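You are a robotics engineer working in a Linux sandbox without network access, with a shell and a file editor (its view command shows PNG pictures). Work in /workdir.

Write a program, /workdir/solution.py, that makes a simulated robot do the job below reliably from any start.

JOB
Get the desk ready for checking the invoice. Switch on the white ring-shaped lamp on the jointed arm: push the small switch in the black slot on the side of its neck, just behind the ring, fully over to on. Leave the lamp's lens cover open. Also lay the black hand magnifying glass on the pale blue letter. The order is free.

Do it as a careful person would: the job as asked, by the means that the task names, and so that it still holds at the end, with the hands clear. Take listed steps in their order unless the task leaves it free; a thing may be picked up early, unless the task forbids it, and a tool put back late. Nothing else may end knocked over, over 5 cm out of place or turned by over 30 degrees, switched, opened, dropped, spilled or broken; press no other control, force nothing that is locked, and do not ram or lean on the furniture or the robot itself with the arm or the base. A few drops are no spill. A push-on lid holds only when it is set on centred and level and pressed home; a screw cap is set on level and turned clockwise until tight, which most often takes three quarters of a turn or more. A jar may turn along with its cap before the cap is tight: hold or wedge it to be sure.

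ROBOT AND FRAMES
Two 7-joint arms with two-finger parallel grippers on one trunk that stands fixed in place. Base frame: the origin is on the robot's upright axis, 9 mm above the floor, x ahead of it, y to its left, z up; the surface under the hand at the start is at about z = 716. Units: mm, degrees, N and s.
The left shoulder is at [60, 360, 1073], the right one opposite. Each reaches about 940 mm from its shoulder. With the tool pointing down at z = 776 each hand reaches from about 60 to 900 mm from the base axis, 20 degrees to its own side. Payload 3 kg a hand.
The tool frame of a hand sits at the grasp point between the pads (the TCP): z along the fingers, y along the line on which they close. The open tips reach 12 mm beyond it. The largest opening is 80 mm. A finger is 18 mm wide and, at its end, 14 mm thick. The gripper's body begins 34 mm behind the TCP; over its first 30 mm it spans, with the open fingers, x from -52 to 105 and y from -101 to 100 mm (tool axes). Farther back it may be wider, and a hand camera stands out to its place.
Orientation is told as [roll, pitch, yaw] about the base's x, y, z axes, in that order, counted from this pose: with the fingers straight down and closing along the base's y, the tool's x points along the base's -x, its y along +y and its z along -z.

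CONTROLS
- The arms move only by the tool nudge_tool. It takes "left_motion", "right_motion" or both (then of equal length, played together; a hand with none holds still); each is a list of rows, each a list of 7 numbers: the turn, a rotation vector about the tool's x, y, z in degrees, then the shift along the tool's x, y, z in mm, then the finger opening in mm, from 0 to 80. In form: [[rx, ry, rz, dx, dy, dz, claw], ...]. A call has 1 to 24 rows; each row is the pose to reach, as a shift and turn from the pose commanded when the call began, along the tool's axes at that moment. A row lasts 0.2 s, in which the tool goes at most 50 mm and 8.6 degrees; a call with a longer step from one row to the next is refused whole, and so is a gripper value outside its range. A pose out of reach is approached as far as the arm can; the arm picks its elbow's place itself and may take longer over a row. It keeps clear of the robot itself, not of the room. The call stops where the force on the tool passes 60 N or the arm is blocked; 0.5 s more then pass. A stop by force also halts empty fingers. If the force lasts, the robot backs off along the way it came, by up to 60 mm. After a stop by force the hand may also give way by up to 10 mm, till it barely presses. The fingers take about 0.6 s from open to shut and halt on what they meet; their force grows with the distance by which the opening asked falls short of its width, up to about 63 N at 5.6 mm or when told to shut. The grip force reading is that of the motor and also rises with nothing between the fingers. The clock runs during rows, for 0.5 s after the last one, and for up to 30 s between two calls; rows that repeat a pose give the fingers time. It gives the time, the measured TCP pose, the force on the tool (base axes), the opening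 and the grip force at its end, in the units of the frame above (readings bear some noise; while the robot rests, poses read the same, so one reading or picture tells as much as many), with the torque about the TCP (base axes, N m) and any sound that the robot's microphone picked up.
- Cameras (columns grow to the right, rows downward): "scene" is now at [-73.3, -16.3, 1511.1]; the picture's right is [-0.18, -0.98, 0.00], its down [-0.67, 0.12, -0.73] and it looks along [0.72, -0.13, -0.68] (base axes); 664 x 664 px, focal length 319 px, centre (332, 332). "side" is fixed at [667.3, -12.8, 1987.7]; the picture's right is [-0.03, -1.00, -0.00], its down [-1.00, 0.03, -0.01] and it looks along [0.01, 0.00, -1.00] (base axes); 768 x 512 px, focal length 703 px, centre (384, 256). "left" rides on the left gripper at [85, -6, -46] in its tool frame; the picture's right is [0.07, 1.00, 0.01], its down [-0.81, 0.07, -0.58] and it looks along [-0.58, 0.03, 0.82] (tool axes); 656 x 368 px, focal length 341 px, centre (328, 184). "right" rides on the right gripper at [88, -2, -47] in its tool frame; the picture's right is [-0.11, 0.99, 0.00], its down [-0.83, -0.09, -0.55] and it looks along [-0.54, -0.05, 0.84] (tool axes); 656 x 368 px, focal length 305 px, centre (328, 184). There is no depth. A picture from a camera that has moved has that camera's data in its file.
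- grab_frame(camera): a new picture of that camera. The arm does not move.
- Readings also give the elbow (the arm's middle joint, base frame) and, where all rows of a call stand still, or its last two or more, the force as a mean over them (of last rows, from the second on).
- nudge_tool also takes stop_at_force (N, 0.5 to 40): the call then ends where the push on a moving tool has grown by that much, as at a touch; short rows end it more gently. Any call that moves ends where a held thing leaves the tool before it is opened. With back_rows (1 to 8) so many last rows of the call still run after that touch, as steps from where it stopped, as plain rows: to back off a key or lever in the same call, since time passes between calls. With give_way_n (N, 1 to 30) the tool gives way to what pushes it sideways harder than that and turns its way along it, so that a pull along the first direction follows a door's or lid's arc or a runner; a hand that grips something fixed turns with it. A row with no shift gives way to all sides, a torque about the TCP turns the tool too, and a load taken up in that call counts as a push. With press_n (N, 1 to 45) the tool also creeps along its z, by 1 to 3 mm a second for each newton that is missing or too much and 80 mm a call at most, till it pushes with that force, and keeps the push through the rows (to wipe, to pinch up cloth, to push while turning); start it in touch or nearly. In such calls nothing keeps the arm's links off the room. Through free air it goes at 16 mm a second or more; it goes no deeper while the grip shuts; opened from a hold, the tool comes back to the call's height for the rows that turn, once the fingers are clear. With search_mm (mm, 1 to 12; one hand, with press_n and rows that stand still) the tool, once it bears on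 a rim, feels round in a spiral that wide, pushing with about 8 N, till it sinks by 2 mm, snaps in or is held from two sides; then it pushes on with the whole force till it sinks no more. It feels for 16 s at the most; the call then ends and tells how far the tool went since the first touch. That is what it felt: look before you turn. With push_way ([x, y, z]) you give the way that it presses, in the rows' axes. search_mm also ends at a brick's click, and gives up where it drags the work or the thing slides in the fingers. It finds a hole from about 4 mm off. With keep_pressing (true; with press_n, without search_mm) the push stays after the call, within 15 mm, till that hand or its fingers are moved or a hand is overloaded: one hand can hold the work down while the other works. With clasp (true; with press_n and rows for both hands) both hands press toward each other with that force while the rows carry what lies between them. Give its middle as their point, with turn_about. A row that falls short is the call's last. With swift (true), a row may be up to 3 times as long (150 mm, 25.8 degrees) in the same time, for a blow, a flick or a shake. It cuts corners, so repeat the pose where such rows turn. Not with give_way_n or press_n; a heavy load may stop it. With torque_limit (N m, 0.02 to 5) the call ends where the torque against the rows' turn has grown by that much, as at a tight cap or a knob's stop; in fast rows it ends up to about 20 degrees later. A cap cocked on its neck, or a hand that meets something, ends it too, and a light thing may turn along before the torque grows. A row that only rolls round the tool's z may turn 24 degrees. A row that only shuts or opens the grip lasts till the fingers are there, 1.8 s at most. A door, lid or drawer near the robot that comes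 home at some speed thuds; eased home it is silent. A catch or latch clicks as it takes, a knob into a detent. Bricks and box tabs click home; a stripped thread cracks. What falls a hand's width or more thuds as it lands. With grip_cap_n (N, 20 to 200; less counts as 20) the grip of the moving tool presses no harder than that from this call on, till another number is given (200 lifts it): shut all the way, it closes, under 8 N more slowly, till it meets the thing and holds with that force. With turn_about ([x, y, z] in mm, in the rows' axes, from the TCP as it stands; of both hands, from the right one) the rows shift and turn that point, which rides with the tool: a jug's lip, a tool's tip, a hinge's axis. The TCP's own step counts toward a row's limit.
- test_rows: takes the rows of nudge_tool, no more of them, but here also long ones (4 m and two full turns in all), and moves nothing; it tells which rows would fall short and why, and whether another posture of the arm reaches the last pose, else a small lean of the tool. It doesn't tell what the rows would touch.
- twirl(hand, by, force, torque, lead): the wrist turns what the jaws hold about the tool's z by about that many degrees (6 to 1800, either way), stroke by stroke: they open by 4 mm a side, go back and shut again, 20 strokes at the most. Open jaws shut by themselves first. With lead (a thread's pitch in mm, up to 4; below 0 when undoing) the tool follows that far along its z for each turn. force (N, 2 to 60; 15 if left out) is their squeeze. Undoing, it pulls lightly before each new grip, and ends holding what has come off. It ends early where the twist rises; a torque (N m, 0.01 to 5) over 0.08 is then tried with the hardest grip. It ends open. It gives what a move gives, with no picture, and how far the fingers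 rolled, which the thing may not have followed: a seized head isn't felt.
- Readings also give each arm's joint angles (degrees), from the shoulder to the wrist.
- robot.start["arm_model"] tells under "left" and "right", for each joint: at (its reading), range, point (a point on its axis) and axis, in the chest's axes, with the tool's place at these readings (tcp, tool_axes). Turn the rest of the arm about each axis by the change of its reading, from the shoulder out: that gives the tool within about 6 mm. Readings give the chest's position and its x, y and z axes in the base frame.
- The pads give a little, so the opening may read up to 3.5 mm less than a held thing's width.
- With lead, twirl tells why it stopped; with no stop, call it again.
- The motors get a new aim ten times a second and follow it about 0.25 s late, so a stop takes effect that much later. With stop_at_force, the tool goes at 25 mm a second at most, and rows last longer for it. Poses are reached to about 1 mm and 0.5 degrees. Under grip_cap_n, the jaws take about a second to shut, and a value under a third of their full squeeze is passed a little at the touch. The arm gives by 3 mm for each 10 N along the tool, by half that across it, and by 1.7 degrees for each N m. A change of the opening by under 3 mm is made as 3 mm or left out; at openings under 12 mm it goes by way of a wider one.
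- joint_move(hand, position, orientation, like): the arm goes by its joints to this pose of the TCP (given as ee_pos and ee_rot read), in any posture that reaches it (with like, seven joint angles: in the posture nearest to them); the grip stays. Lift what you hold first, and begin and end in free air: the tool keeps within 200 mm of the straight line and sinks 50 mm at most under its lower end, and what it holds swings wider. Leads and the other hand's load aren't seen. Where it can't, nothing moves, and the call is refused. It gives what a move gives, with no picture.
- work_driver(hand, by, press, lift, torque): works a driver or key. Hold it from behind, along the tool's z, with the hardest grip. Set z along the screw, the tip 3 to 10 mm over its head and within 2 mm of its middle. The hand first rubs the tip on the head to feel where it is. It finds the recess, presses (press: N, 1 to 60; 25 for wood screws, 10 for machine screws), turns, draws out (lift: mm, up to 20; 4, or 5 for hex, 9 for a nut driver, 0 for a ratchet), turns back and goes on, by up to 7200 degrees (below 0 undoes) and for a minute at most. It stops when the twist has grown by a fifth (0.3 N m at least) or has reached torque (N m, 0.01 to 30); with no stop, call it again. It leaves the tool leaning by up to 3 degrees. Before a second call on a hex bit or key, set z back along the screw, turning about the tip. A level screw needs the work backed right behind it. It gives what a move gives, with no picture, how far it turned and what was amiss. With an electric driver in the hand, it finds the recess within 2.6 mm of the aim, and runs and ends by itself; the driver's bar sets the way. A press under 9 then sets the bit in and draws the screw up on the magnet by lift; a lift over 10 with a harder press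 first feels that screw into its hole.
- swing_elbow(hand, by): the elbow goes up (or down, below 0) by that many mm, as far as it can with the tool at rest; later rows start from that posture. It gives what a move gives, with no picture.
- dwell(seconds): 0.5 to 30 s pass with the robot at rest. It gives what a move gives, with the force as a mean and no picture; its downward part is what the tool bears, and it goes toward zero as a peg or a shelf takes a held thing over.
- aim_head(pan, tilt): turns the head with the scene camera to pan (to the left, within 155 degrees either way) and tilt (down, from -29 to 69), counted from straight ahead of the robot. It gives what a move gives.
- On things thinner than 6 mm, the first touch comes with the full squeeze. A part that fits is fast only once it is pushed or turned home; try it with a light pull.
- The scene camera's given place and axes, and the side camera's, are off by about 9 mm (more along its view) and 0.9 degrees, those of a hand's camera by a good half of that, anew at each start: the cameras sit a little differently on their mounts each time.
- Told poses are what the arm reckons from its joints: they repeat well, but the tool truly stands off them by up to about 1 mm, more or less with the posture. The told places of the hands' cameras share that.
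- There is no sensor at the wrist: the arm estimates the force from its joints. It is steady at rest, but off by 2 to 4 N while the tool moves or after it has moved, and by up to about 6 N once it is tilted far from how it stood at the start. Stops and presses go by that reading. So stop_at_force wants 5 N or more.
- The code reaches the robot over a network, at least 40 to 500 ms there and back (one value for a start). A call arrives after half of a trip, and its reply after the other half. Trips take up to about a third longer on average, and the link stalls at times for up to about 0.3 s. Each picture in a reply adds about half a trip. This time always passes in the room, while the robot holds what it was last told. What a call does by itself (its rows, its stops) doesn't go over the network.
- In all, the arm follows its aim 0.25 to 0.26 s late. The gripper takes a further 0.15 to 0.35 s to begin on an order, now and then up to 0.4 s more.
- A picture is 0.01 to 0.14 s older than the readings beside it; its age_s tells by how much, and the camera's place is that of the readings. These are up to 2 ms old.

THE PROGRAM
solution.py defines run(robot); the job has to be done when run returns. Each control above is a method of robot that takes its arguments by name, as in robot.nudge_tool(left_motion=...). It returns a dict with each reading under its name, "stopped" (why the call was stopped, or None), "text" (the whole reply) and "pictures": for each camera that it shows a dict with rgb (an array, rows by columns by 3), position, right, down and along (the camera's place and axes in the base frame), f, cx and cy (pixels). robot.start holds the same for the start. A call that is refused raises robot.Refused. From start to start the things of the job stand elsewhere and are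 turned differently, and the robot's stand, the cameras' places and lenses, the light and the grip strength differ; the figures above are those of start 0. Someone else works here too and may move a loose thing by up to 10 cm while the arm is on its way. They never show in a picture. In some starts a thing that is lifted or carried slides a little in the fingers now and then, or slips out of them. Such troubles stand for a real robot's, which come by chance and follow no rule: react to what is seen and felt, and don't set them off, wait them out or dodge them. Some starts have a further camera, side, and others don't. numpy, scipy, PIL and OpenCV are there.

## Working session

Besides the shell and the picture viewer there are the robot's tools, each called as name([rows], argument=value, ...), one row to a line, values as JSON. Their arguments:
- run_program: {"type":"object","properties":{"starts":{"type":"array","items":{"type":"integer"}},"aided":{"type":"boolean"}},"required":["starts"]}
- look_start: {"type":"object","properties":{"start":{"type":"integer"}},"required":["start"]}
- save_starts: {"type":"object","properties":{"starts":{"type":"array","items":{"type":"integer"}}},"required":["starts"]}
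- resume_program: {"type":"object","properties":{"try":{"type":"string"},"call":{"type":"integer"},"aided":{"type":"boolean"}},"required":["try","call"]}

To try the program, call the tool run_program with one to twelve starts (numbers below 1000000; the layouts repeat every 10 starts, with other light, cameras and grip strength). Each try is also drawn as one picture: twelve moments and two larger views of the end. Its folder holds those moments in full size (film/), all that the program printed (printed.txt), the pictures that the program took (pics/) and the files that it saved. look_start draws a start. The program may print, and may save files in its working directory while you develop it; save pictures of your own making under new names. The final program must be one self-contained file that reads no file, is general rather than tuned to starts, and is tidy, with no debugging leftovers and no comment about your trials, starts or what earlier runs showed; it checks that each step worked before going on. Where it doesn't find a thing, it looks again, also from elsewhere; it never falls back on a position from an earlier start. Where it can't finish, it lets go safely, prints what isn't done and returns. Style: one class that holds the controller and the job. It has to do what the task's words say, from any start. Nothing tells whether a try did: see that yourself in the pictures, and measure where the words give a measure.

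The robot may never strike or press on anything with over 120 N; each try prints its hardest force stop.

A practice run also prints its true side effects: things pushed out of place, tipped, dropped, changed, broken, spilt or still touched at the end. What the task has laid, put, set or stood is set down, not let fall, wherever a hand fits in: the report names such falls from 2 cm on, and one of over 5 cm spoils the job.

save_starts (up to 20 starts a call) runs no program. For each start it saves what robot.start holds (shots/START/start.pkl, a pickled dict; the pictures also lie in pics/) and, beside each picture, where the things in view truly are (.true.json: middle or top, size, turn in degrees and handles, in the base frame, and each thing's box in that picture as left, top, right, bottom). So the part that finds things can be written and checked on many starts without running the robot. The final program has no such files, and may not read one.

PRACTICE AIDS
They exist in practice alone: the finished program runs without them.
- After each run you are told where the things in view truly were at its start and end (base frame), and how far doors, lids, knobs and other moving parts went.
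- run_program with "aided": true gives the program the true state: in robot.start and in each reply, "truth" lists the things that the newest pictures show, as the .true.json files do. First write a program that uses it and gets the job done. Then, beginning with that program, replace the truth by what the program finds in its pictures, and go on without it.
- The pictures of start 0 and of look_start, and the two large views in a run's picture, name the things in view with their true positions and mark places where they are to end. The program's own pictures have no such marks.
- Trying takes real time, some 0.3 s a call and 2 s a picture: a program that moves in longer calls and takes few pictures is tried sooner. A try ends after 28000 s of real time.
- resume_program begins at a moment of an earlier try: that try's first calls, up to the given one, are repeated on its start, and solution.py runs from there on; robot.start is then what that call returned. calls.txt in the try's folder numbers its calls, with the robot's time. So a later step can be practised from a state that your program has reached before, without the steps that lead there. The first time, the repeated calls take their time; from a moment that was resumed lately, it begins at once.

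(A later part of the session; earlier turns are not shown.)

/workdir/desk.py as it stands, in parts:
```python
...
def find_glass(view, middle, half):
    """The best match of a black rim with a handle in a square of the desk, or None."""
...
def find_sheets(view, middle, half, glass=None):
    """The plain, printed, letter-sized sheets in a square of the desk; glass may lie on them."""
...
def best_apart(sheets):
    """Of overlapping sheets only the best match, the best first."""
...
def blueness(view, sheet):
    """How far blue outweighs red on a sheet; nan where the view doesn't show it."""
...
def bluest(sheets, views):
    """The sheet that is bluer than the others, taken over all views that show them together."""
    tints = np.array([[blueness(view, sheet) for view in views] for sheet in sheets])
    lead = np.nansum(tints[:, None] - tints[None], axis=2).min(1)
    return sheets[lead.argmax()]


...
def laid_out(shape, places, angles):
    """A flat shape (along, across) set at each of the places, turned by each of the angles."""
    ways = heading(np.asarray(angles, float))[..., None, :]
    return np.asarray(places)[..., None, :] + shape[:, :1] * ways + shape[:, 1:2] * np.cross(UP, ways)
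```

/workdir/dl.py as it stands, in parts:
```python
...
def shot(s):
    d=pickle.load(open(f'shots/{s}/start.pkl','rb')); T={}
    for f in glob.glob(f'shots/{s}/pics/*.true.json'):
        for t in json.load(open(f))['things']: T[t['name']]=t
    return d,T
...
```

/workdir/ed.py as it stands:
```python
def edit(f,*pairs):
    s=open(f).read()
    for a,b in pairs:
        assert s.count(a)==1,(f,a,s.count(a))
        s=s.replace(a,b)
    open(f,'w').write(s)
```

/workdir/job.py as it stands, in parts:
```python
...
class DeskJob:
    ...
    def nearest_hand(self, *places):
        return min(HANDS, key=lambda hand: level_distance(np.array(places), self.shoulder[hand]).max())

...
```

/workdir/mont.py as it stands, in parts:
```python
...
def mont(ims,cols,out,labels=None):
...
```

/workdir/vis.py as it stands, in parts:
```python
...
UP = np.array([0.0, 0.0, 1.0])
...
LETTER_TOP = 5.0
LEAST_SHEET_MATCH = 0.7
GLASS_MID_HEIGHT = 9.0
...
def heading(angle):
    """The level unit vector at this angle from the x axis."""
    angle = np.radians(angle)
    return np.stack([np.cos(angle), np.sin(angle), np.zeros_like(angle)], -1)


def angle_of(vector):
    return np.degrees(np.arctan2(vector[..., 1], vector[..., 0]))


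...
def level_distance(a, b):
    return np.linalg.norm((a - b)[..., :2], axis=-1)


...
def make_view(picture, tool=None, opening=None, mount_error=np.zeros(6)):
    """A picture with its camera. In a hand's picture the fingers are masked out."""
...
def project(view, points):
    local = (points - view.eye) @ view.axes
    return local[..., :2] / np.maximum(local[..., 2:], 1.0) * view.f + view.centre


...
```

```bash
cd /workdir && cat job.py
```

```text
def tool_down(place, yaw):
    """A tool pose (axes, place) with the fingers straight down."""
    return Rotation.from_euler("z", yaw, degrees=True).as_matrix() @ TOOL_DOWN, np.array(place, float)


def row_between(start, goal):
    """The turn and shift that lead from one tool pose to another, in the first one's axes."""
    turn = Rotation.from_matrix(start[0].T @ goal[0]).as_rotvec(degrees=True)
    return np.r_[turn, (goal[1] - start[1]) @ start[0]]


def part_way(start, goal, share):
    row = row_between(start, goal) * share
    return start[0] @ Rotation.from_rotvec(row[:3], degrees=True).as_matrix(), start[1] + start[0] @ row[3:]


def crowding(room, points, margin):
    """By how much the tightest of each set of points lacks this margin to other things."""
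    return np.maximum(margin - room(points), 0).max(-1)


class DeskJob:
    """Drives the robot through the job. A step that can't be done raises RuntimeError."""

    def __init__(self, robot):
        self.robot = robot
        self.state = dict(robot.start)
        self.opening = {hand: 80.0 for hand in HANDS}
        self.shoulder, self.wrist_middle, self.camera, self.mount_error = {}, {}, {}, {}
        self.lamp = None
        self.desk_z = ROUGH_DESK_Z
        self.desk_touched = False
        self.other_sheets = []
        self.holding = None
        for hand in HANDS:
            arm = robot.start["arm_model"][hand]
            self.shoulder[hand] = np.add(self.state["chest position"], arm["point"][0])
            self.wrist_middle[hand] = -np.mean(arm["range"][6]) * np.dot(arm["axis"][6], arm["tool_axes"][2])

    def run(self):
        steps = (("getting the arms and cameras ready", self.get_ready),
                 ("switching on the lamp with its cover left open", self.switch_on_lamp),
                 ("laying the magnifying glass on the blue letter", self.lay_glass))
        for name, step in steps:
            try:
                step()
            except (RuntimeError, self.robot.Refused) as trouble:
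                print(f"Not done: {name} ({trouble}).")
            try:
                self.stand_clear()
            except self.robot.Refused as trouble:
                print(f"Not done: taking the hands clear ({trouble}).")

    # ------------------------------------------------------------ moving

    def pose(self, hand):
        turn = Rotation.from_euler("xyz", self.state[f"{hand}_ee_rot"], degrees=True)
        return turn.as_matrix() @ TOOL_DOWN, np.array(self.state[f"{hand}_ee_pos"], float)

    def motion(self, hand, rows):
        return {f"{hand}_motion": [[*map(float, row), self.opening[hand]] for row in rows]}

    def nudge(self, hand, row, step=40.0, settle=0, **options):
        """Turn and shift the tool by row, in even steps, and rest there for settle rows."""
        count = max(np.linalg.norm(row[:3]) / 7.5, np.linalg.norm(row[3:]) / step, 1)
        count = min(int(np.ceil(count)), 24 - settle)
        rows = [row * min(k / count, 1) for k in range(1, count + settle + 1)]
        reply = self.robot.nudge_tool(**self.motion(hand, rows), **options)
        self.state.update(reply)
        return reply

    def shift(self, hand, by, **options):
        """Shift the tool's commanded place by a vector of the base frame."""
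        return self.nudge(hand, np.r_[0, 0, 0, by @ self.pose(hand)[0]], **options)

    def move(self, hand, goal, **options):
        """Go straight to a pose. Tells whether the tool got there."""
        reply = self.nudge(hand, row_between(self.pose(hand), goal), **options)
        rest = row_between(self.pose(hand), goal)
        return not reply["stopped"] and np.linalg.norm(rest[:3]) < 4 and np.linalg.norm(rest[3:]) < 10

    def set_fingers(self, hand, opening, **options):
        """Open or shut the fingers and wait until they are there or stand still."""
        self.opening[hand] = float(opening)
        width = np.inf
        for _ in range(4):
            before, width = width, self.nudge(hand, np.zeros(6), **options)[f"{hand}_width"]
            if abs(width - opening) < 3 or abs(width - before) < 0.5:
                break

    def reaches(self, hand, route):
        rows = [row_between(self.pose(hand), goal) for goal in route]
        try:
            return f"{hand} hand would fall short" not in self.robot.test_rows(**self.motion(hand, rows))
        except self.robot.Refused:
            return False

    def gap_to_lamp(self, hand, pose):
        """The least distance of hand, wrist and forearm from the lamp at this tool pose."""
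        if self.lamp is None:
            return np.inf
        balls = HAND_BALLS[:, :3] @ pose[0].T + pose[1]
        forearm = balls[-1] + np.outer([80, 160, 240], unit(self.shoulder[hand] + 250 * UP - balls[-1]))
        distances = np.linalg.norm(np.vstack([balls, forearm])[:, None] - lamp_hull(self.lamp), axis=2)
        return (distances.min(1) - np.r_[HAND_BALLS[:, 3], 70, 70, 70]).min()

    def can_follow(self, hand, route):
        """Whether the arm reaches these poses in turn, keeping clear of the lamp."""
        poses = [self.pose(hand), *route]
        margin = min(15.0, self.gap_to_lamp(hand, poses[0]) - 3)
        return all(self.gap_to_lamp(hand, part_way(start, goal, share)) > margin
                   for start, goal in zip(poses, route) for share in np.linspace(0.1, 1, 10)) \
            and self.reaches(hand, route)

    def bearing(self, hand, place):
        return angle_of(place - self.shoulder[hand])

    def wrist_turn(self, hand, place, yaw):
        """How far the last joint is turned when the tool points down at place with this yaw."""
        return self.wrist_middle[hand] + wrap(yaw - self.bearing(hand, place) - self.wrist_middle[hand])

    def half_turned(self, hand, goal):
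        """The pose half way to goal with the fingers down, the last joint going the way it can."""
        ends = (self.pose(hand), goal)
        middle = (ends[0][1] + goal[1]) / 2
        turns = [self.wrist_turn(hand, place, angle_of(axes[:, 1]) - 90) for axes, place in ends]
        return tool_down(middle, self.bearing(hand, middle) + np.mean(turns))

    def travel(self, hand, goal, settle=0):
        """Go to a pose through free air, by a detour if need be. Tells whether the tool got there."""
        start, (axes, middle) = self.pose(hand), self.half_turned(hand, goal)
        drawn_in = self.shoulder[hand] + 360 * heading(self.bearing(hand, middle))
        drawn_in[2] = max(start[1][2], goal[1][2])
        routes = [[(axes, middle), goal], [(axes, drawn_in), goal]]
        if np.linalg.norm(row_between(start, goal)[:3]) < 120:
            routes.insert(0, [goal])
        for route in routes:
            if self.can_follow(hand, route):
                return all(self.move(hand, pose, settle=settle if pose is goal else 0) for pose in route)
        return False

    def lower_to_touch(self, hand, lowest, expected):
        """Lower the tool until it touches. Gives the TCP's height there, or None without a touch.

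        A stop above the expected height counts only if it comes again at the same place.
        """
        touch = np.inf
        for _ in range(4):
            reply = self.shift(hand, (lowest - self.pose(hand)[1][2]) * UP, step=2.5, stop_at_force=6)
            if not reply["stopped"]:
                return None
            before, touch = touch, self.pose(hand)[1][2]
            if touch < expected or before - touch < 2:
                break
            self.shift(hand, 4 * UP)
        return touch

    def let_go(self, hand):
        """Open the fingers where they are and draw them out upward."""
        self.set_fingers(hand, GRASP_OPENING - 4)
        self.holding = None
        self.shift(hand, 120 * UP, step=25)

    def stand_clear(self):
        """Set down what is held and park both hands high beside the trunk."""
        if self.holding:
            self.lower_to_touch(self.holding, self.desk_z + TIP - 5, self.desk_z + TIP + 15)
            self.let_go(self.holding)
        for hand, side in zip(HANDS, (25.0, -25.0)):
            axes, place = self.pose(hand)
            if place[2] < self.desk_z + 110 or self.gap_to_lamp(hand, (axes, place)) < 5:
                self.shift(hand, -100 * axes[:, 2], step=25)
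            parked = tool_down(self.shoulder[hand] + 380 * heading(side) + 220 * UP, side)
            if np.linalg.norm(place - parked[1]) > 15 and not self.travel(hand, parked):
                print(f"The {hand} hand did not get to its parking place.")

    # ------------------------------------------------------------ looking

    def look(self, camera):
        picture = self.robot.grab_frame(camera=camera)["pictures"][camera]
        if camera not in HANDS:
            return make_view(picture)
        return make_view(picture, self.pose(camera), self.state[f"{camera}_width"], self.mount_error[camera])

    def get_ready(self):
        """Learn how each hand's camera sits on its hand."""
        for hand in HANDS:
            self.mount_error[hand] = np.zeros(6)
            view = self.look(hand)
            axes, place = view.tool
            self.camera[hand] = (axes.T @ view.axes, (view.eye - place) @ axes)
            self.mount_error[hand][:3] = camera_shift(view)

    def overviews(self):
        """Pictures of the head's camera: as it stands, and then turned about."""
        yield self.look("scene")
        pan = self.robot.start["head pan, tilt"][0]
        for turn in (35, -35, 0):
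            self.state.update(self.robot.aim_head(pan=float(np.clip(pan + turn, -150, 150)), tilt=42.0))
            yield self.look("scene")

    def look_down(self, hand, target, height, swings):
        """A hand's picture of a place on the desk, with the first wrist turn that works, or None."""
        camera_axes, camera_place = self.camera[hand]
        self.opening[hand] = 80.0
        for drawn_back in (0, 70):
            for swing in swings:
                axes, _ = tool_down(target, self.bearing(hand, target) + swing)
                sight = axes @ camera_axes[:, 2]
                eye = np.r_[target[:2], self.desk_z] + sight * height / sight[2]
                place = eye - axes @ camera_place - drawn_back * heading(self.bearing(hand, target))
                if self.travel(hand, (axes, place), settle=1):
                    return self.look(hand)
        return None

    def survey(self, hand, near):
        """Wide pictures of the desk within a hand's reach with their middles, the nearest first."""
        targets = self.shoulder[hand] + 560 * heading(self.bearing(hand, near) + np.array([0.0, -35, 35, -70, 70]))
        for target in targets:
            view = self.look_down(hand, target, 480, (0, 25, -25))
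            if view:
                yield view, np.r_[target[:2], self.desk_z]

    # ------------------------------------------------------------ the lamp

    def switch_on_lamp(self):
        self.lamp = self.search_lamp()
        hand = self.hand_for_lamp()
        for depth in (0.0, 2.0, -1.5, 3.5):
            if self.measure_lamp(hand) == "on":
                break
            self.push_switch(hand, depth)
            if self.check_lamp(hand):
                break
        else:
            raise RuntimeError("the switch did not stay at on")
        print("The lamp is switched on.")

    def search_lamp(self):
        def views():
            yield from self.overviews()
            ahead = 800 * heading(self.robot.start["head pan, tilt"][0])
            for hand in HANDS:
                place = self.shoulder[hand] + 330 * heading(self.bearing(hand, ahead)) + 260 * UP
                axes, _ = tool_down(place, self.bearing(hand, ahead))
                raised = axes @ Rotation.from_euler("y", -20, degrees=True).as_matrix()
                if self.travel(hand, (raised, place), settle=1):
                    yield self.look(hand)

        for view in views():
            lamp, match = find_lamp(view)
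            if match > 0.6:
                return lamp
        raise RuntimeError("the lamp was not found")

    def push_pose(self, along, out):
        """The fingers pointing square at the neck's side, with their narrow face toward the ring."""
        way, side, _ = lamp_axes(self.lamp)
        return np.column_stack([-way, np.cross(side, way), -side]), on_lamp(self.lamp, [along, out, 0])

    def lamp_view_pose(self, hand, stance, toward_robot=0.0):
        way, distance, aim, top = stance
        knob, axes = self.lamp[:3], lamp_axes(self.lamp)
        eye = knob + distance * unit(unit(way) @ axes + toward_robot * unit(self.shoulder[hand] - knob))
        sight = unit(knob + aim * axes[0] - eye)
        right = unit(np.cross(sight, top @ axes))
        camera_axes, camera_place = self.camera[hand]
        tool = np.column_stack([right, np.cross(sight, right), sight]) @ camera_axes.T
        return Rotation.from_matrix(tool).as_matrix(), eye - tool @ camera_place

    def hand_for_lamp(self):
        wrist = on_lamp(self.lamp, 200 * OUT)
        hands = sorted(HANDS, key=lambda hand: np.linalg.norm(wrist - self.shoulder[hand]))
        for hand in hands:
            route = [self.lamp_view_pose(hand, WHOLE_HEAD), self.push_pose(-30, 70)]
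            if self.gap_to_lamp(hand, route[1]) > 10 and self.reaches(hand, route + [self.push_pose(10, TIP)]):
                return hand
        return hands[0]

    def look_at_lamp(self, hand, stance):
        """A hand's picture of the lamp from about this stance, or None."""
        self.opening[hand] = 80.0
        for toward_robot in (0.0, 0.2, 0.45):
            if self.travel(hand, self.lamp_view_pose(hand, stance, toward_robot), settle=2):
                return self.look(hand)
        return None

    def measure_lamp(self, hand):
        """Find the lamp's exact pose from several sides. Tells whether it is 'on' or 'off'."""
        for _ in range(2):
            whole = self.look_at_lamp(hand, WHOLE_HEAD)
            if not whole:
                raise RuntimeError("no hand can get a look at the switch")
            lamp, match = settle_lamp(self.lamp, [whole], [edge_field(whole, 3.0)], [18, 18, 18, 3, 2], 4000)
            if match > 0.35:
                self.lamp = lamp
                close = [self.look_at_lamp(hand, stance) for stance in (*SWITCH_VIEWS, SQUARE_TO_SLOT)]
                views = [whole] + [view for view in close if view]
                fields = [edge_field(view, 2.5) for view in views]
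                lamp, _ = settle_lamp(lamp, views, fields, [4, 4, 4, 1.5, 1.5], 600)
                lamp, error, slot_found = fit_lamp(lamp, views)
                behind, _ = bare_slot(remounted(views[-1], error), lamp)
                if slot_found > 0.6 or behind > SWITCH_TRAVEL - 1:
                    self.lamp = lamp
                    self.mount_error[hand] += error
                    return "on" if behind > SWITCH_TRAVEL - 1 else "off"
            self.stand_clear()
            self.lamp = self.search_lamp()
        raise RuntimeError("the switch was not found")

    def push_switch(self, hand, depth):
        """Push the knob toward the ring with the side of the shut fingers, until it has clicked over.

        The lamp's arm gives before a stiff switch does, so the stroke may be longer than the slot.
        """
        way, side, _ = lamp_axes(self.lamp)
        behind, out = -27.0, SLOT_FACE + TIP + 2.7 - depth
        self.opening[hand] = 0.0
        if not self.move(hand, self.push_pose(behind, 60), step=25):
            raise RuntimeError("the switch is out of reach")
        self.set_fingers(hand, 0.0)
        self.move(hand, self.push_pose(behind, out + 12), step=15, settle=1)
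        if not self.move(hand, self.push_pose(behind, out), step=3, settle=1, stop_at_force=8):
            self.shift(hand, 2 * side)
        at_rest = np.array(self.state[f"{hand}_ft_force"])
        stroke, hardest = 0.0, 0.0
        for step in [12.0] + [3.0] * 14:
            reply = self.shift(hand, step * way, step=3)
            resistance = (at_rest - reply[f"{hand}_ft_force"]) @ way
            stroke, hardest = stroke + step, max(hardest, resistance)
            if "click" in str(reply.get("heard")):
                self.shift(hand, 2 * way, step=2)
                break
            if reply["stopped"] or resistance > 48 or (stroke > 40 and resistance < max(3, hardest / 2)):
                break
        self.shift(hand, -10 * way, step=5)
        self.shift(hand, 60 * side, step=20)

    def check_lamp(self, hand):
        """Look whether the knob is at the slot's far end, and that the cover still stands open."""
        views = [self.look_at_lamp(hand, stance) for stance in (SQUARE_TO_SLOT, WHOLE_HEAD)]
        views = [view for view in views if view]
        if not views:
            return False
        fields = [edge_field(view, 2.5) for view in views]
        self.lamp, _ = settle_lamp(self.lamp, views, fields, [5, 5, 12, 1, 1.5], 2000)
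        if bare_slot(views[0], self.lamp)[0] < SWITCH_TRAVEL - 1:
            return False
        if cover_angle(views, self.lamp) < 80:
            raise RuntimeError("the lamp is on, but its cover is not seen to be open")
        return True

    # ------------------------------------------------------------ the magnifying glass

    def lay_glass(self):
        letter_place, glass_place = self.rough_places()
        hand = self.nearest_hand(letter_place, glass_place)
        for tries_left in range(5, -1, -1):
            letter, glass, letter_views = self.measure_letter(hand, letter_place)
            letter_place = letter.middle
            if glass and (np.abs(on_sheet(letter, glass.middle)) < (42, 32)).all():
                print("The magnifying glass lies on the blue letter.")
                return
            if tries_left:
                glass_place = self.bring_glass(hand, letter, letter_views, glass.middle if glass else glass_place)
        raise RuntimeError("it did not come to lie there")

    def nearest_hand(self, *places):
        return min(HANDS, key=lambda hand: level_distance(np.array(places), self.shoulder[hand]).max())

    def rough_places(self):
        """Where to begin looking for the letter and for the magnifier, from the head's camera."""
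        ahead = 700 * heading(self.robot.start["head pan, tilt"][0]) + self.desk_z * UP
        view = self.look("scene")
        glass = find_glass(view, ahead, 640)
        sheets = find_sheets(view, ahead + LETTER_TOP * UP, 480, glass)
        letter_place = bluest(sheets[:2], [view]).middle if sheets else ahead
        return letter_place, glass.middle if glass else letter_place

    def blue_letter_in(self, views, middle, wide_views=()):
        """The blue letter and the magnifier as these views show them; either may be None."""
        middle = np.r_[middle[:2], self.desk_z]
        found = [glass for glass in (find_glass(view, middle, 320) for view in views) if glass]
        glass = max(found, key=lambda glass: glass.match, default=None)
        sheets = best_apart([sheet for view in views
                             for sheet in find_sheets(view, middle + LETTER_TOP * UP, 340, glass)])
        sheets = [sheet for sheet in sheets if sheet.match > LEAST_SHEET_MATCH]
        if not sheets:
            return None, glass
        letter = bluest(sheets, [*views, *wide_views])
        if len(sheets) > 1:
            self.other_sheets = [sheet.middle for sheet in sheets if sheet is not letter]
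        elif any(level_distance(letter.middle, other) < 50 for other in self.other_sheets):
            return None, glass
        return letter, glass

    def measure_letter(self, hand, near):
        """The blue letter, the magnifier if it lies close to it, and the views that showed them."""
        def guesses():
            if self.other_sheets:
                yield near, []
            first = [(self.look_down(hand, near, 390, (0, -20, 20)), near)]
            for view, middle in chain(first, self.survey(hand, near)):
                letter = self.blue_letter_in([view], middle)[0] if view else None
                if letter or middle is near:
                    yield letter.middle if letter else near, [view] if view else []

        for place, wide_views in guesses():
            views = [self.look_down(hand, place, 250, swings) for swings in ((35, 15), (-30, -10))]
            views = [view for view in views if view]
            if len(views) == 2 and not self.desk_touched:
                height = surface_height(*views, np.r_[place[:2], self.desk_z])
                self.desk_z = self.desk_z if height is None else height - LETTER_TOP
            letter, glass = self.blue_letter_in(views, place, wide_views)
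            if letter:
                return letter, glass, views + wide_views
        raise RuntimeError("the blue letter was not found")

    def measure_glass(self, hand, near):
        """The magnifier, seen last along its handle, and the views that showed it."""
        first = [(self.look_down(hand, near, 300, (0, 25, -25)), np.r_[near[:2], self.desk_z])]
        for view, middle in chain(first, self.survey(hand, near)):
            rough = find_glass(view, middle, 420) if view else None
            if not rough:
                continue
            swing = wrap(2 * (angle_of(rough.way) - self.bearing(hand, rough.middle))) / 2
            for height in (240, 380):
                close = self.look_down(hand, rough.middle, height, (swing, swing / 2, 0))
                glass = find_glass(close, rough.middle, 260) if close else None
                if glass:
                    return glass, [view, close]
        raise RuntimeError("the magnifying glass was not found")

    def bring_glass(self, hand, letter, letter_views, near):
        """Pick the magnifier up and lay it on the letter. Gives the place where it was let go or lost."""
        previous = None
        for _ in range(4):
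            glass, views = self.measure_glass(hand, near)
            unmoved = previous is not None and level_distance(glass.ring, previous.ring) < 6
            plan = self.plan_transfer(hand, glass, letter, views + letter_views)
            if self.pick_up(hand, glass, plan, check_by_eye=not unmoved):
                self.carry(hand, plan)
                return self.pose(hand)[1]
            previous, near = glass, glass.middle
        raise RuntimeError("the magnifying glass could not be picked up")

    def plan_transfer(self, hand, glass, letter, views):
        """Choose the grasp, the lie on the letter and the way there, clear of what stands about.

        Gives the three stations as (place, yaw), and the height to carry at.
        """
        between = np.r_[(glass.middle + letter.middle)[:2] / 2, self.desk_z]
        low = room_on_desk(views, between, glass, (15, 30, 45, 60))
        high = room_on_desk(views, between, glass, (50, 65))
        grasp = glass.middle + GRASP_OFFSET * glass.way
        ring = (glass.ring - grasp) @ glass.way
        outline = np.vstack([44 * heading(np.arange(0.0, 360, 30))[:, :2] + [ring, 0],
                             grid(np.linspace(-20, glass.length / 2 - GRASP_OFFSET, 4), [-11, 11])])
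        held = np.vstack([outline, grid([-12, 12], [-48, 48])])
        body = np.vstack([grid([-32, 0, 32], np.linspace(-100, 100, 7)), grid([-105, -70], [-22, 22])])

        lies = grid(np.arange(0, 360, 6), [0, 180], np.arange(-24, 25, 8), np.arange(-18, 19, 6))
        angles, flips, offsets = lies[:, 0], lies[:, 1], lies[:, 2:]
        places = laid_out(offsets, letter.middle, angle_of(letter.way)) + GRASP_OFFSET * heading(angles)
        grasp_turns = self.wrist_turn(hand, grasp, angle_of(glass.way) + flips)
        place_turns = self.wrist_turn(hand, places, angles + flips)
        grasp_yaws = self.bearing(hand, grasp) + grasp_turns
        place_yaws = self.bearing(hand, places) + place_turns
        overhang = np.abs(on_sheet(letter, laid_out(outline, places, angles))) - np.divide(LETTER_SIZE, 2)
        cost = (np.linalg.norm(offsets, axis=1) * 0.8 + np.maximum(overhang.max(2), 0).mean(1)
                + 2 * crowding(low, laid_out(held, places, angles), 18)
                + 2 * crowding(high, laid_out(body, places, place_yaws), 12)
                + crowding(high, laid_out(body, grasp, grasp_yaws), 12)
                + np.maximum(level_distance(places, self.shoulder[hand]) - 765, 0)
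                + 0.01 * np.abs(place_yaws - grasp_yaws))
        for turns in (grasp_turns, place_turns):
            cost += 0.1 * np.maximum(np.abs(turns) - 90, 0) + 1e3 * (np.abs(turns - self.wrist_middle[hand]) > 150)

        for _ in range(20):
            best = cost.argmin()
            first, last = (grasp, grasp_yaws[best]), (places[best], place_yaws[best])
            via, lift = self.plan_carry(first, last, held * np.cos(np.radians(flips[best])), low)
            route = [self.above(station, height) for station, height in
                     ((first, 120), (first, TIP), (via, TIP + lift), (last, TIP + lift), (last, TIP))]
            if self.can_follow(hand, [self.half_turned(hand, route[0]), *route]):
                return SimpleNamespace(first=first, via=via, last=last, lift=lift)
            cost += 15 * ((np.abs(wrap(angles - angles[best])) < 15) & (flips == flips[best]))
            cost += 15 * (level_distance(places, places[best]) < 10)
        raise RuntimeError("the arm can't take it to the letter")

    @staticmethod
    def plan_carry(first, last, held, room):
        """A station on the way that leads the held shape round other things, and the lift it needs."""
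        choices = grid(np.arange(-120, 121, 20), [0.2, 0.5, 0.8])
        aside = np.cross(UP, unit(last[0] - first[0]))
        vias = (first[0] + last[0]) / 2 + choices[:, :1] * aside
        yaws = first[1] + choices[:, 1] * (last[1] - first[1])
        tightness = np.array([crowding(room, laid_out(held, vias + share * (place - vias),
                                                      yaws + share * (yaw - yaws)), 25)
                              for place, yaw in (first, last) for share in np.linspace(0, 0.9, 10)])
        too_far = np.maximum(np.abs(yaws - first[1]), np.abs(yaws - last[1])) > 150
        best = (tightness.max(0) + tightness.mean(0) + 0.05 * np.abs(choices[:, 0])
                + 3 * np.abs(choices[:, 1] - 0.5) + 1e3 * too_far).argmin()
        return (vias[best], yaws[best]), 35.0 if tightness[:, best].max() < 22 else 48.0

    def above(self, station, height):
        place, yaw = station
        return tool_down(np.r_[place[:2], self.desk_z + height], yaw)

    def grips_handle(self, hand):
        return 8 < self.state[f"{hand}_width"] < 34

    def pick_up(self, hand, glass, plan, check_by_eye):
        """Feel for the desk on both sides of the handle and grip it. Backs off if it is not there."""
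        def still_there():
            return not check_by_eye or glass_in_place(self.look(hand), glass)

        self.opening[hand] = GRASP_OPENING
        if not self.travel(hand, self.above(plan.first, 120)):
            return False
        if self.move(hand, self.above(plan.first, 55), step=20, settle=1) and still_there():
            highest = self.desk_z + TIP + (5 if self.desk_touched else 12)
            touch = self.lower_to_touch(hand, self.desk_z + TIP - 25, highest)
            if touch is not None:
                self.shift(hand, 2.5 * UP)
                if (touch < highest or not check_by_eye) and still_there():
                    self.set_fingers(hand, 0.0, grip_cap_n=40)
                    if self.grips_handle(hand):
                        self.holding, self.desk_z, self.desk_touched = hand, touch - TIP, True
                        return True
        self.let_go(hand)
        return False

    def carry(self, hand, plan):
        """Carry the magnifier low over the desk, set it down on the letter and let go.

        If it comes to rest on something higher than the letter, it is taken back instead.
        """
        def follow(*stations):
            return all(self.move(hand, self.above(station, TIP + 2 + plan.lift), step=22)
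                       and self.grips_handle(hand) for station in stations)

        lowest, highest = self.desk_z + TIP - 5, self.desk_z + TIP + LETTER_TOP + 14
        follow(plan.first, plan.via, plan.last)
        if self.grips_handle(hand):
            touch = self.lower_to_touch(hand, lowest, highest)
            if self.grips_handle(hand) and touch is not None and touch > highest:
                follow(plan.last, plan.via, plan.first)
                self.lower_to_touch(hand, lowest, highest)
            self.shift(hand, 1.0 * UP)
        self.let_go(hand)


def run(robot):
    DeskJob(robot).run()
```

```bash
cd /workdir && cat dl.py ed.py mont.py tv3.py; cat tv4.py | head -60; ls runs; nproc
```

```text
import pickle,cv2,numpy as np,json,glob
from scipy.spatial.transform import Rotation as Rot
R0=np.diag([-1.,1,-1]); Z=np.array([0,0,1.])
def load(r):
    L=pickle.load(open(f'runs/{r}/log.pkl','rb'))
    for e in L:
        if e['pic']['rgb'].ndim!=3: e['pic']['rgb']=cv2.imdecode(e['pic']['rgb'],1)
        h=e['cam']
        if h in('left','right'):
            e['R']=Rot.from_euler('xyz',e['state'][h+'_ee_rot'],degrees=True).as_matrix()@R0; e['p']=np.array(e['state'][h+'_ee_pos'])
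    return L
def shot(s):
    d=pickle.load(open(f'shots/{s}/start.pkl','rb')); T={}
    for f in glob.glob(f'shots/{s}/pics/*.true.json'):
        for t in json.load(open(f))['things']: T[t['name']]=t
    return d,T
def lamp_truth(T):
    cv=T.get('magnifier lamp lens cover'); sw=T.get('magnifier lamp switch')
    if cv: n=np.array(cv['axis']); n/=np.linalg.norm(n); u=np.cross(Z,n)
    else: u=np.array([*sw['axis'][:2],0]); u/=np.linalg.norm(u)
    if sw: c=np.array(sw['centre'])-sw['now']*(.453*u-.8915*Z)
    else: c=np.array(cv['pivot'])-56.8*u+32.2*n+54*Z
    return np.r_[c,np.degrees(np.arctan2(u[1],u[0]))%360,27.]
def axes(yaw,tilt):
    y,t=np.radians([yaw,tilt]); u=np.array([np.cos(y),np.sin(y),0])
    return np.c_[np.sin(t)*u-np.cos(t)*Z,np.cross(u,Z),np.cos(t)*u+np.sin(t)*Z]
def edit(f,*pairs):
    s=open(f).read()
    for a,b in pairs:
        assert s.count(a)==1,(f,a,s.count(a))
        s=s.replace(a,b)
    open(f,'w').write(s)
import sys,cv2,numpy as np
def mont(ims,cols,out,labels=None):
    h=max(i.shape[0] for i in ims);w=max(i.shape[1] for i in ims)
    rows=(len(ims)+cols-1)//cols
    M=np.zeros((rows*h,cols*w,3),np.uint8)
    for k,i in enumerate(ims):
        i=i.copy()
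        if labels: cv2.putText(i,str(labels[k]),(4,16),0,0.55,(0,0,255),2)
        M[k//cols*h:k//cols*h+i.shape[0],k%cols*w:k%cols*w+i.shape[1]]=i
    cv2.imwrite(out,M)
import time,sys
from dl import shot,lamp_truth,load,Rot,R0
exec(open('vis.py').read()+open('desk.py').read())
def hv(e): return make_view(e['pic'],(e['R'],e['p']),e['state'][e['cam']+'_width'])
def rep(S,t):
    return ' | '.join(f"{level_distance(s.middle,np.array(t['centre'])):.0f},{abs(wrap(2*(angle_of(s.way)-t['yaw']))/2):.0f} m{s.match:.2f}" for s in S[:3])
def repg(g,t):
    if g is None: return 'none'
    c=np.array(t['centre']); return f"{level_distance(g.middle,c):.0f},{wrap(angle_of(g.way)-t['yaw']-180):.0f},{g.length-t['size'][0]:.0f} m{g.match:.2f}"
if __name__=='__main__':
  for r in ['004_start0','004_start8']+[f'006_start{s}' for s in range(12,18)]:
    L=[e for e in load(r) if e['cam']=='right' and e['tag'][0] in 'DMEP']
    sh=np.r_[camera_shift(hv(L[0])),0,0,0]
    for e in L: e['v']=remounted(hv(e),sh)
    t=L[0]['truth']['blue letter']; c=np.array(t['centre']); z=surface_height(L[1]['v'],L[2]['v'],np.r_[c[:2],720]); print(r,z-t['foot_top_z'][1],z-L[0]['truth']['magnifying glass']['foot_top_z'][0])
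    out=''
    for e in L:
        t0=time.time()
        if e['tag'] in('D0','D2','E'): print('  ',e['tag'],rep(find_sheets(e['v'],np.r_[c[:2]+20,724 if e['tag']=='D0' else z],320,find_glass(e['v'],np.r_[c[:2],z-5],300)),e['truth']['blue letter']),end=' ')
        m=e['truth']['magnifying glass']
        if e['tag'] in('D0','M0','M1','E'):
            if e['tag']=='M1' and e['p'][2]<800: out+=f' place {glass_in_place(e["v"],g)}'
            elif e['tag']!='M1': g=find_glass(e['v'],np.r_[m['centre'][:2],z-5],300); out+=' '+e['tag']+' '+repg(g,m)
    print('  ',out)
from tv3 import *
from mont import mont
ims=[]
for r in ['004_start0','004_start8','006_start12','006_start16']:
    L=[e for e in load(r) if e['cam']=='right' and e['tag'][0] in 'DMEP']
    sh=np.r_[camera_shift(hv(L[0])),0,0,0]
    e=[e for e in L if e['tag']=='M1'][0]; v=remounted(hv(e),sh); m=e['truth']['magnifying glass']
    P=desk_patch(np.array(m['centre']),150,2); rgb,seen=from_above(v,P); d,_=thin_dark(v,P,2)
    ims+=[rgb[...,::-1],np.dstack([d]*3)*255]
    e=[e for e in L if e['tag']=='D2'][0]; v=remounted(hv(e),sh); m=e['truth']['blue letter']
    P=desk_patch(np.array(m['centre'])+[60,60,0],300,2); E=letter_evidence(v,P)[40:-40,40:-40]
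    ims+=[E[...,2::-1],np.dstack([E[...,3]*100,E[...,4]*150,E[...,5]*255])]
mont([cv2.resize(np.clip(i,0,255).astype('u1'),(330,330)) for i in ims],4,'v/a.png')
002_start0
003_start0
003_start5
004_start0
004_start4
004_start8
005_start1
005_start2
005_start3
005_start8
006_start12
006_start13
006_start14
006_start15
006_start16
006_start17
2
```

View /workdir/start0/pics/000_scene.png

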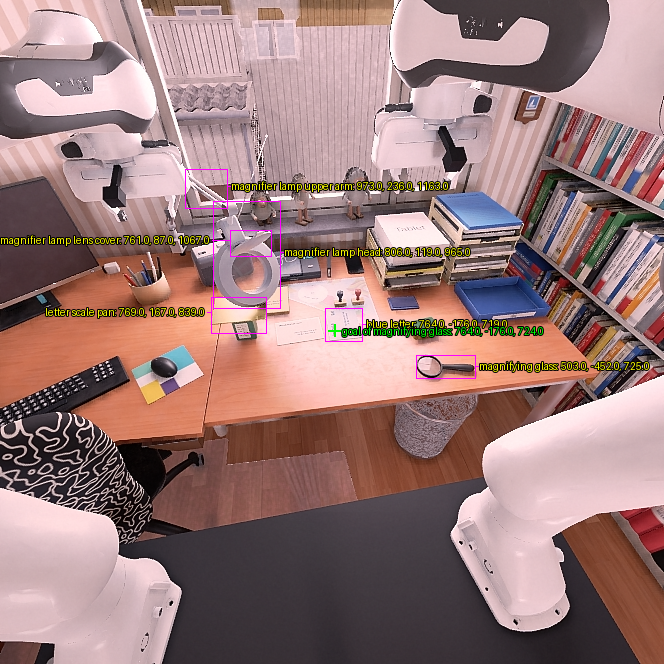

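```bash
cd /workdir && cat > tv5.py <<'E'
import time
from dl import shot,lamp_truth
exec(open('vis.py').read()+open('desk.py').read()+open('job.py').read())
for s in range(20):
    d,T=shot(s); t0=time.time()
    ahead = 700 * heading(d["head pan, tilt"][0]) + 720 * UP
    view=make_view(d['pictures']['scene'])
    glass = find_glass(view, ahead, 640)
    sheets = find_sheets(view, ahead + LETTER_TOP * UP, 480, glass)
    L=np.array(T['blue letter']['centre']); G=np.array(T['magnifying glass']['centre']) if 'magnifying glass' in T else None
    b=bluest(sheets[:2],[view]) if sheets else None
    print(s,d['head pan, tilt'],'side' in d['pictures'],'glass',None if glass is None else (round(glass.match,2),None if G is None else round(level_distance(glass.middle,G))),'sheets',[(round(level_distance(x.middle,L)),round(x.match,2),round(blueness(view,x),3)) for x in sheets[:4]],'pick',None if b is None else round(level_distance(b.middle,L)),f'{time.time()-t0:.1f}s')
E
python tv5.py; python -c "
from dl import *
d,T=shot(0)
print(d['arm_model']['left'])"
```

```text
0 [-10.2, 43.1] True glass (np.float32(0.98), 42) sheets [(48, np.float32(0.94), np.float32(-0.04)), (129, np.float32(0.88), np.float32(-0.061)), (289, np.float32(0.66), np.float32(-0.057)), (277, np.float32(0.58), np.float32(-0.041))] pick 48 1.7s
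1 [-2.7, 29.2] True glass (np.float32(0.94), 8) sheets [(224, np.float32(1.03), np.float32(-0.052)), (12, np.float32(0.96), np.float32(-0.043)), (488, np.float32(0.76), np.float32(-0.074)), (245, np.float32(0.63), np.float32(-0.058))] pick 12 1.7s
2 [2.7, 34.6] True glass (np.float32(0.99), 18) sheets [(206, np.float32(1.1), np.float32(0.023)), (8, np.float32(0.99), np.float32(0.055)), (477, np.float32(0.62), np.float32(0.087)), (207, np.float32(0.59), np.float32(0.041))] pick 8 1.7s
3 [-1.0, 50.3] True glass (np.float32(0.81), 8) sheets [(185, np.float32(0.88), np.float32(-0.001)), (3, np.float32(0.88), np.float32(0.031)), (429, np.float32(0.58), np.float32(-0.015)), (214, np.float32(0.44), np.float32(-0.034))] pick 3 1.5s
4 [-43.6, 42.7] True glass None sheets [(240, np.float32(1.1), np.float32(0.014)), (8, np.float32(0.99), np.float32(0.048)), (507, np.float32(0.62), np.float32(0.095)), (487, np.float32(0.52), np.float32(0.059))] pick 8 1.5s
5 [2.9, 49.0] True glass (np.float32(0.75), 522) sheets [(26, np.float32(0.95), np.float32(0.058)), (194, np.float32(0.87), np.float32(0.039)), (413, np.float32(0.85), np.float32(0.101)), (460, np.float32(0.75), np.float32(0.026))] pick 26 1.6s
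6 [0.7, 42.6] True glass (np.float32(0.92), 21) sheets [(24, np.float32(1.03), np.float32(-0.008)), (162, np.float32(0.96), np.float32(-0.021)), (183, np.float32(0.59), np.float32(-0.005)), (431, np.float32(0.5), np.float32(0.03))] pick 24 1.6s
7 [8.3, 43.5] True glass (np.float32(0.98), 29) sheets [(514, np.float32(1.18), np.float32(0.057)), (25, np.float32(0.97), np.float32(0.048)), (504, np.float32(0.9), np.float32(0.155)), (391, np.float32(0.78), np.float32(0.131))] pick 514 1.6s
8 [-11.2, 35.0] True glass (np.float32(0.94), 2) sheets [(189, np.float32(1.04), np.float32(-0.008)), (5, np.float32(0.96), np.float32(0.03)), (275, np.float32(0.63), np.float32(-0.05)), (238, np.float32(0.57), np.float32(0.006))] pick 5 1.7s
9 [0.1, 37.9] True glass (np.float32(0.91), 5) sheets [(245, np.float32(1.11), np.float32(-0.027)), (4, np.float32(1.04), np.float32(0.008)), (299, np.float32(0.53), np.float32(-0.014)), (240, np.float32(0.45), np.float32(-0.003))] pick 4 1.6s
10 [-11.9, 42.6] True glass (np.float32(0.96), 7) sheets [(6, np.float32(0.96), np.float32(0.036)), (168, np.float32(0.95), np.float32(-0.001)), (198, np.float32(0.54), np.float32(0.02)), (321, np.float32(0.51), np.float32(-0.02))] pick 6 1.6s
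11 [-7.0, 42.3] True glass (np.float32(0.92), 33) sheets [(29, np.float32(1.0), np.float32(0.007)), (534, np.float32(0.84), np.float32(0.001)), (264, np.float32(0.81), np.float32(0.001)), (244, np.float32(0.61), np.float32(0.019))] pick 29 1.7s
12 [3.3, 43.2] True glass (np.float32(0.93), 6) sheets [(192, np.float32(1.17), np.float32(0.0)), (20, np.float32(1.07), np.float32(0.036)), (431, np.float32(0.6), np.float32(0.038)), (259, np.float32(0.45), np.float32(0.027))] pick 20 1.8s
13 [1.0, 46.4] True glass (np.float32(0.86), 19) sheets [(25, np.float32(1.1), np.float32(0.038)), (167, np.float32(1.05), np.float32(0.008)), (224, np.float32(0.63), np.float32(0.029)), (243, np.float32(0.48), np.float32(0.021))] pick 25 1.6s
14 [-44.7, 31.7] True glass (np.float32(0.54), 110) sheets [(252, np.float32(1.16), np.float32(0.02)), (40, np.float32(0.95), np.float32(0.055)), (525, np.float32(0.83), np.float32(0.115)), (513, np.float32(0.79), np.float32(0.048))] pick 40 1.8s
15 [12.5, 51.6] True glass (np.float32(0.97), 7) sheets [(191, np.float32(1.11), np.float32(-0.021)), (17, np.float32(0.96), np.float32(-0.007)), (448, np.float32(0.88), np.float32(0.046)), (291, np.float32(0.55), np.float32(-0.113))] pick 17 1.7s
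16 [5.9, 36.1] True glass (np.float32(0.9), 16) sheets [(256, np.float32(0.59), np.float32(-0.001)), (276, np.float32(0.58), np.float32(0.006)), (469, np.float32(0.56), np.float32(0.086)), (396, np.float32(0.49), np.float32(-0.001))] pick 276 1.8s
17 [4.8, 43.3] True glass (np.float32(0.88), 13) sheets [(5, np.float32(1.16), np.float32(0.048)), (171, np.float32(0.93), np.float32(0.017)), (520, np.float32(0.87), np.float32(0.025)), (450, np.float32(0.8), np.float32(0.096))] pick 5 1.7s
18 [-7.3, 36.0] True glass (np.float32(0.9), 24) sheets [(210, np.float32(1.11), np.float32(0.019)), (24, np.float32(1.0), np.float32(0.05)), (486, np.float32(0.56), np.float32(0.016)), (256, np.float32(0.52), np.float32(-0.016))] pick 24 1.8s
19 [4.3, 49.3] True glass (np.float32(0.89), 13) sheets [(243, np.float32(1.19), np.float32(0.0)), (11, np.float32(1.08), np.float32(0.037)), (470, np.float32(0.61), np.float32(0.092)), (234, np.float32(0.54), np.float32(0.012))] pick 11 1.7s
{'at': [7.6, -0.25, 2.16, 94.9, 0.0, 85.36, 9.76], 'range': [[-164.0, 164.0], [-99.0, 99.0], [-164.0, 164.0], [6.0, 174.0], [-164.0, 164.0], [-33.0, 179.0], [-209.0, 119.0]], 'point': [[60.0, 360.0, 0.0], [60.0, 360.0, 0.0], [58.6, 360.2, 316.0], [139.9, 346.2, 316.4], [523.7, 280.2, 367.4], [523.7, 280.2, 367.4], [610.4, 265.3, 260.4]], 'axis': [[0.0, 0.0, -1.0], [0.1322, 0.9912, 0.0], [0.0043, -0.0006, -1.0], [0.1695, 0.9855, 0.0002], [-0.9823, 0.169, 0.0811], [0.1695, 0.9855, 0.0002], [0.0002, -0.0003, 1.0]], 'slides': [False, False, False, False, False, False, False], 'tcp': [610.4, 265.3, 160.4], 'tool_axes': [[-1.0, -0.0001, 0.0002], [-0.0001, 1.0, 0.0003], [-0.0002, 0.0003, -1.0]]}
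```

```bash
cd /workdir && cat > tv6.py <<'E'
import sys
from dl import shot,lamp_truth
from mont import mont
exec(open('vis.py').read()+open('desk.py').read()+open('job.py').read())
ims=[]
for s in map(int,sys.argv[1:]):
    d,T=shot(s)
    ahead = 700 * heading(d["head pan, tilt"][0]) + 720 * UP
    view=make_view(d['pictures']['scene'])
    glass = find_glass(view, ahead, 640)
    sheets = find_sheets(view, ahead + LETTER_TOP * UP, 480, glass)
    im=np.ascontiguousarray(view.rgb[...,::-1].astype('u1'))
    for k,x in enumerate(sheets[:4]):
        P=project(view,laid_out(np.array([[-81,-57],[81,-57],[81,57],[-81,57.]]),x.middle,angle_of(x.way)))
        cv2.polylines(im,[P.astype(np.int32)],True,(0,255,0),1); cv2.putText(im,f'{x.match:.2f}',tuple(P[0].astype(int)),0,.4,(255,0,0),1)
    if glass: cv2.circle(im,tuple(project(view,glass.ring).astype(int)),4,(0,0,255),2)
    ims.append(im[100:520])
mont(ims,2,'v/a.png',sys.argv[1:])
E
python tv6.py 5 7 16 11
```

```text
(no output)
```

View /workdir/v/a.png

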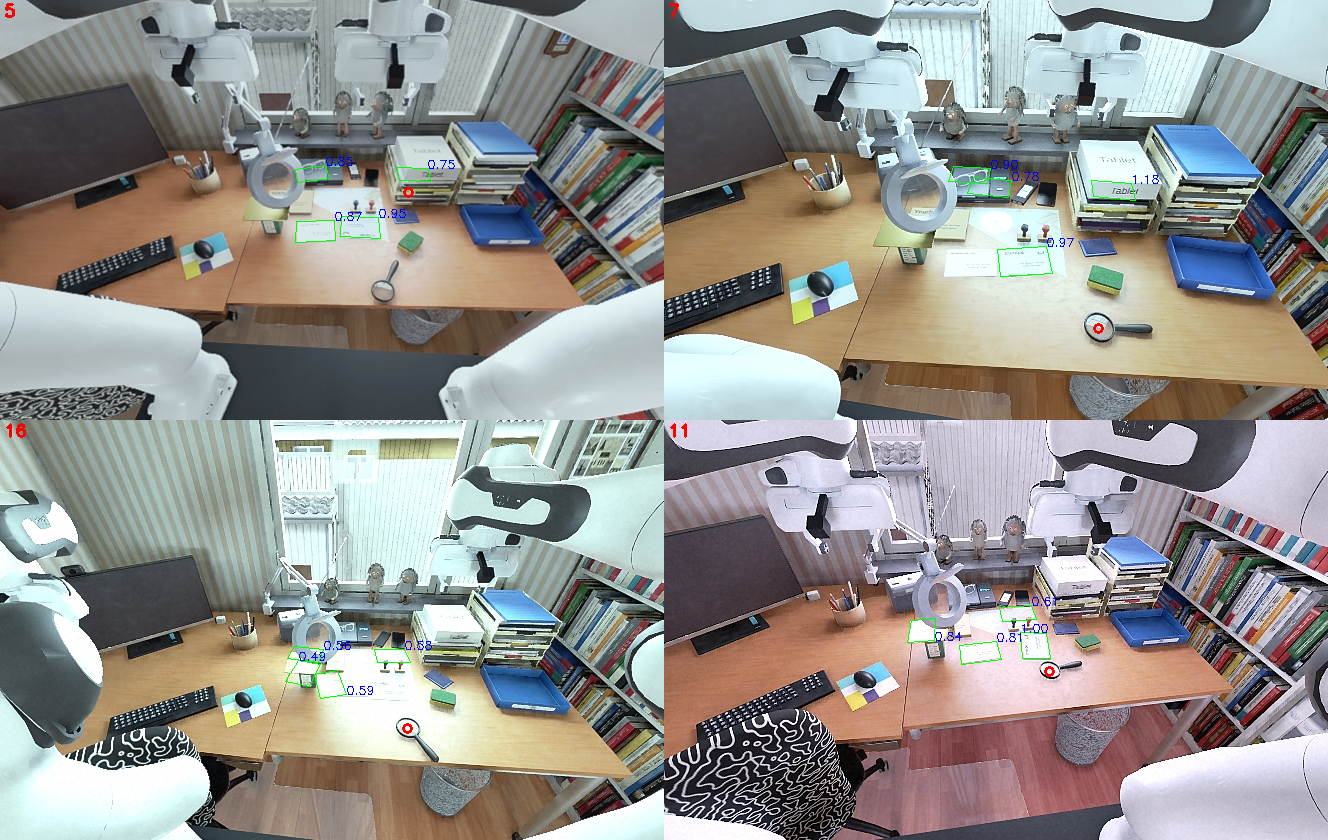

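```bash
cd /workdir && python - <<'E'
from ed import edit
edit('job.py',
('''        glass = find_glass(view, ahead, 640)
        sheets = find_sheets(view, ahead + LETTER_TOP * UP, 480, glass)
        letter_place = bluest(sheets[:2], [view]).middle if sheets else ahead
        return letter_place, glass.middle if glass else letter_place
''','''        glass = find_glass(view, ahead, 640)
        sheets = self.sheets_in([view], ahead, 480, glass)
        letter_place = bluest(sheets, [view]).middle if sheets else ahead
        return letter_place, glass.middle if glass and self.within_reach(glass.middle) else letter_place

    def sheets_in(self, views, middle, half, glass):
        sheets = best_apart([sheet for view in views
                             for sheet in find_sheets(view, middle + LETTER_TOP * UP, half, glass)])
        return [sheet for sheet in sheets if sheet.match > LEAST_SHEET_MATCH and self.within_reach(sheet.middle)]
'''),
('''        sheets = best_apart([sheet for view in views
                             for sheet in find_sheets(view, middle + LETTER_TOP * UP, 340, glass)])
        sheets = [sheet for sheet in sheets if sheet.match > LEAST_SHEET_MATCH]
''','''        sheets = self.sheets_in(views, middle, 340, glass)
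'''),
('''    def rough_places(self):''','''    def within_reach(self, place):
        return level_distance(place, self.shoulder[self.nearest_hand(place)]) < 840

    def rough_places(self):'''))
edit('vis.py',('LEAST_SHEET_MATCH = 0.7','LEAST_SHEET_MATCH = 0.85'))
E
cat > build.sh <<'E'
cd /workdir; if [ "$1" = final ]; then cat vis.py desk.py job.py > solution.py; else cat vis.py desk.py job.py dbg.py > solution.py; fi; python -c "import solution" && python -m pyflakes solution.py 2>/dev/null
E
sh build.sh
```

```text
(no output)
```

run_program(starts=[0])

```text
start 0: the program ran to its end; ended at 108 s after 86 calls; force stops 0; side effects: none; picture: runs/007_start0/film.png
truly, at the start (base frame, mm): magnifier lamp switch middle [832.0, 176.0, 1076.0], slid to 0.0 (shut 0.0, open 14.0); magnifying glass middle [503.0, -452.0, 725.0], turned 75.0 degrees; blue letter middle [764.0, -176.0, 719.0], turned -2.0 degrees; magnifier lamp lens cover middle [761.0, 87.0, 1067.0], turned to 104.6 degrees (shut 0.0, open 110.0); magnifier lamp head middle [806.0, 119.0, 965.0], turned to 10.0 degrees (shut -80.0, open 40.0); magnifier lamp upper arm middle [973.0, 236.0, 1163.0], turned to -15.0 degrees (shut -15.0, open 85.0); letter scale pan middle [769.0, 167.0, 839.0], slid to 35.6 (shut -2.0, open 52.0)
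truly, at the end (base frame, mm): magnifier lamp switch middle [823.0, 171.0, 1049.0], slid to 14.0 (shut 0.0, open 14.0); magnifying glass middle [769.0, -174.0, 729.0], turned 48.0 degrees; blue letter middle [768.0, -176.0, 719.0], turned -1.0 degrees
truly, parts that move: magnifier lamp switch slides from 0 (shut) to 14 (open) mm: 0 at the start, 0 to 14 on the way, 14 at the end; magnifier lamp lens cover turns from 0 (shut) to 110 (open) degrees: 104.6 at the start, 104.4 to 104.6 on the way, 104.4 at the end; magnifier lamp head turns from -80 (shut) to 40 (open) degrees: 10 at the start, 9.9 to 10 on the way, 9.9 at the end; magnifier lamp upper arm turns from -15 (shut) to 85 (open) degrees: -15 at the start, -15 to -15 on the way, -15 at the end; letter scale pan slides from -2 (shut) to 52 (open) mm: 35.6 at the start, 35.6 to 52 on the way, 52 at the end; radio power switch slides from 0 (shut) to 14 (open) mm: 0 at the start, 0 to 0 on the way, 0 at the end; radio volume dial turns from 0 (shut) to 240 (open) degrees: 0 at the start, 0 to 0 on the way, 0 at the end; magnifier lamp lower arm turns from -5 (shut) to 60 (open) degrees: 55 at the start, 55 to 56.5 on the way, 56.5 at the end
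The lamp is switched on.
The magnifying glass lies on the blue letter.
```

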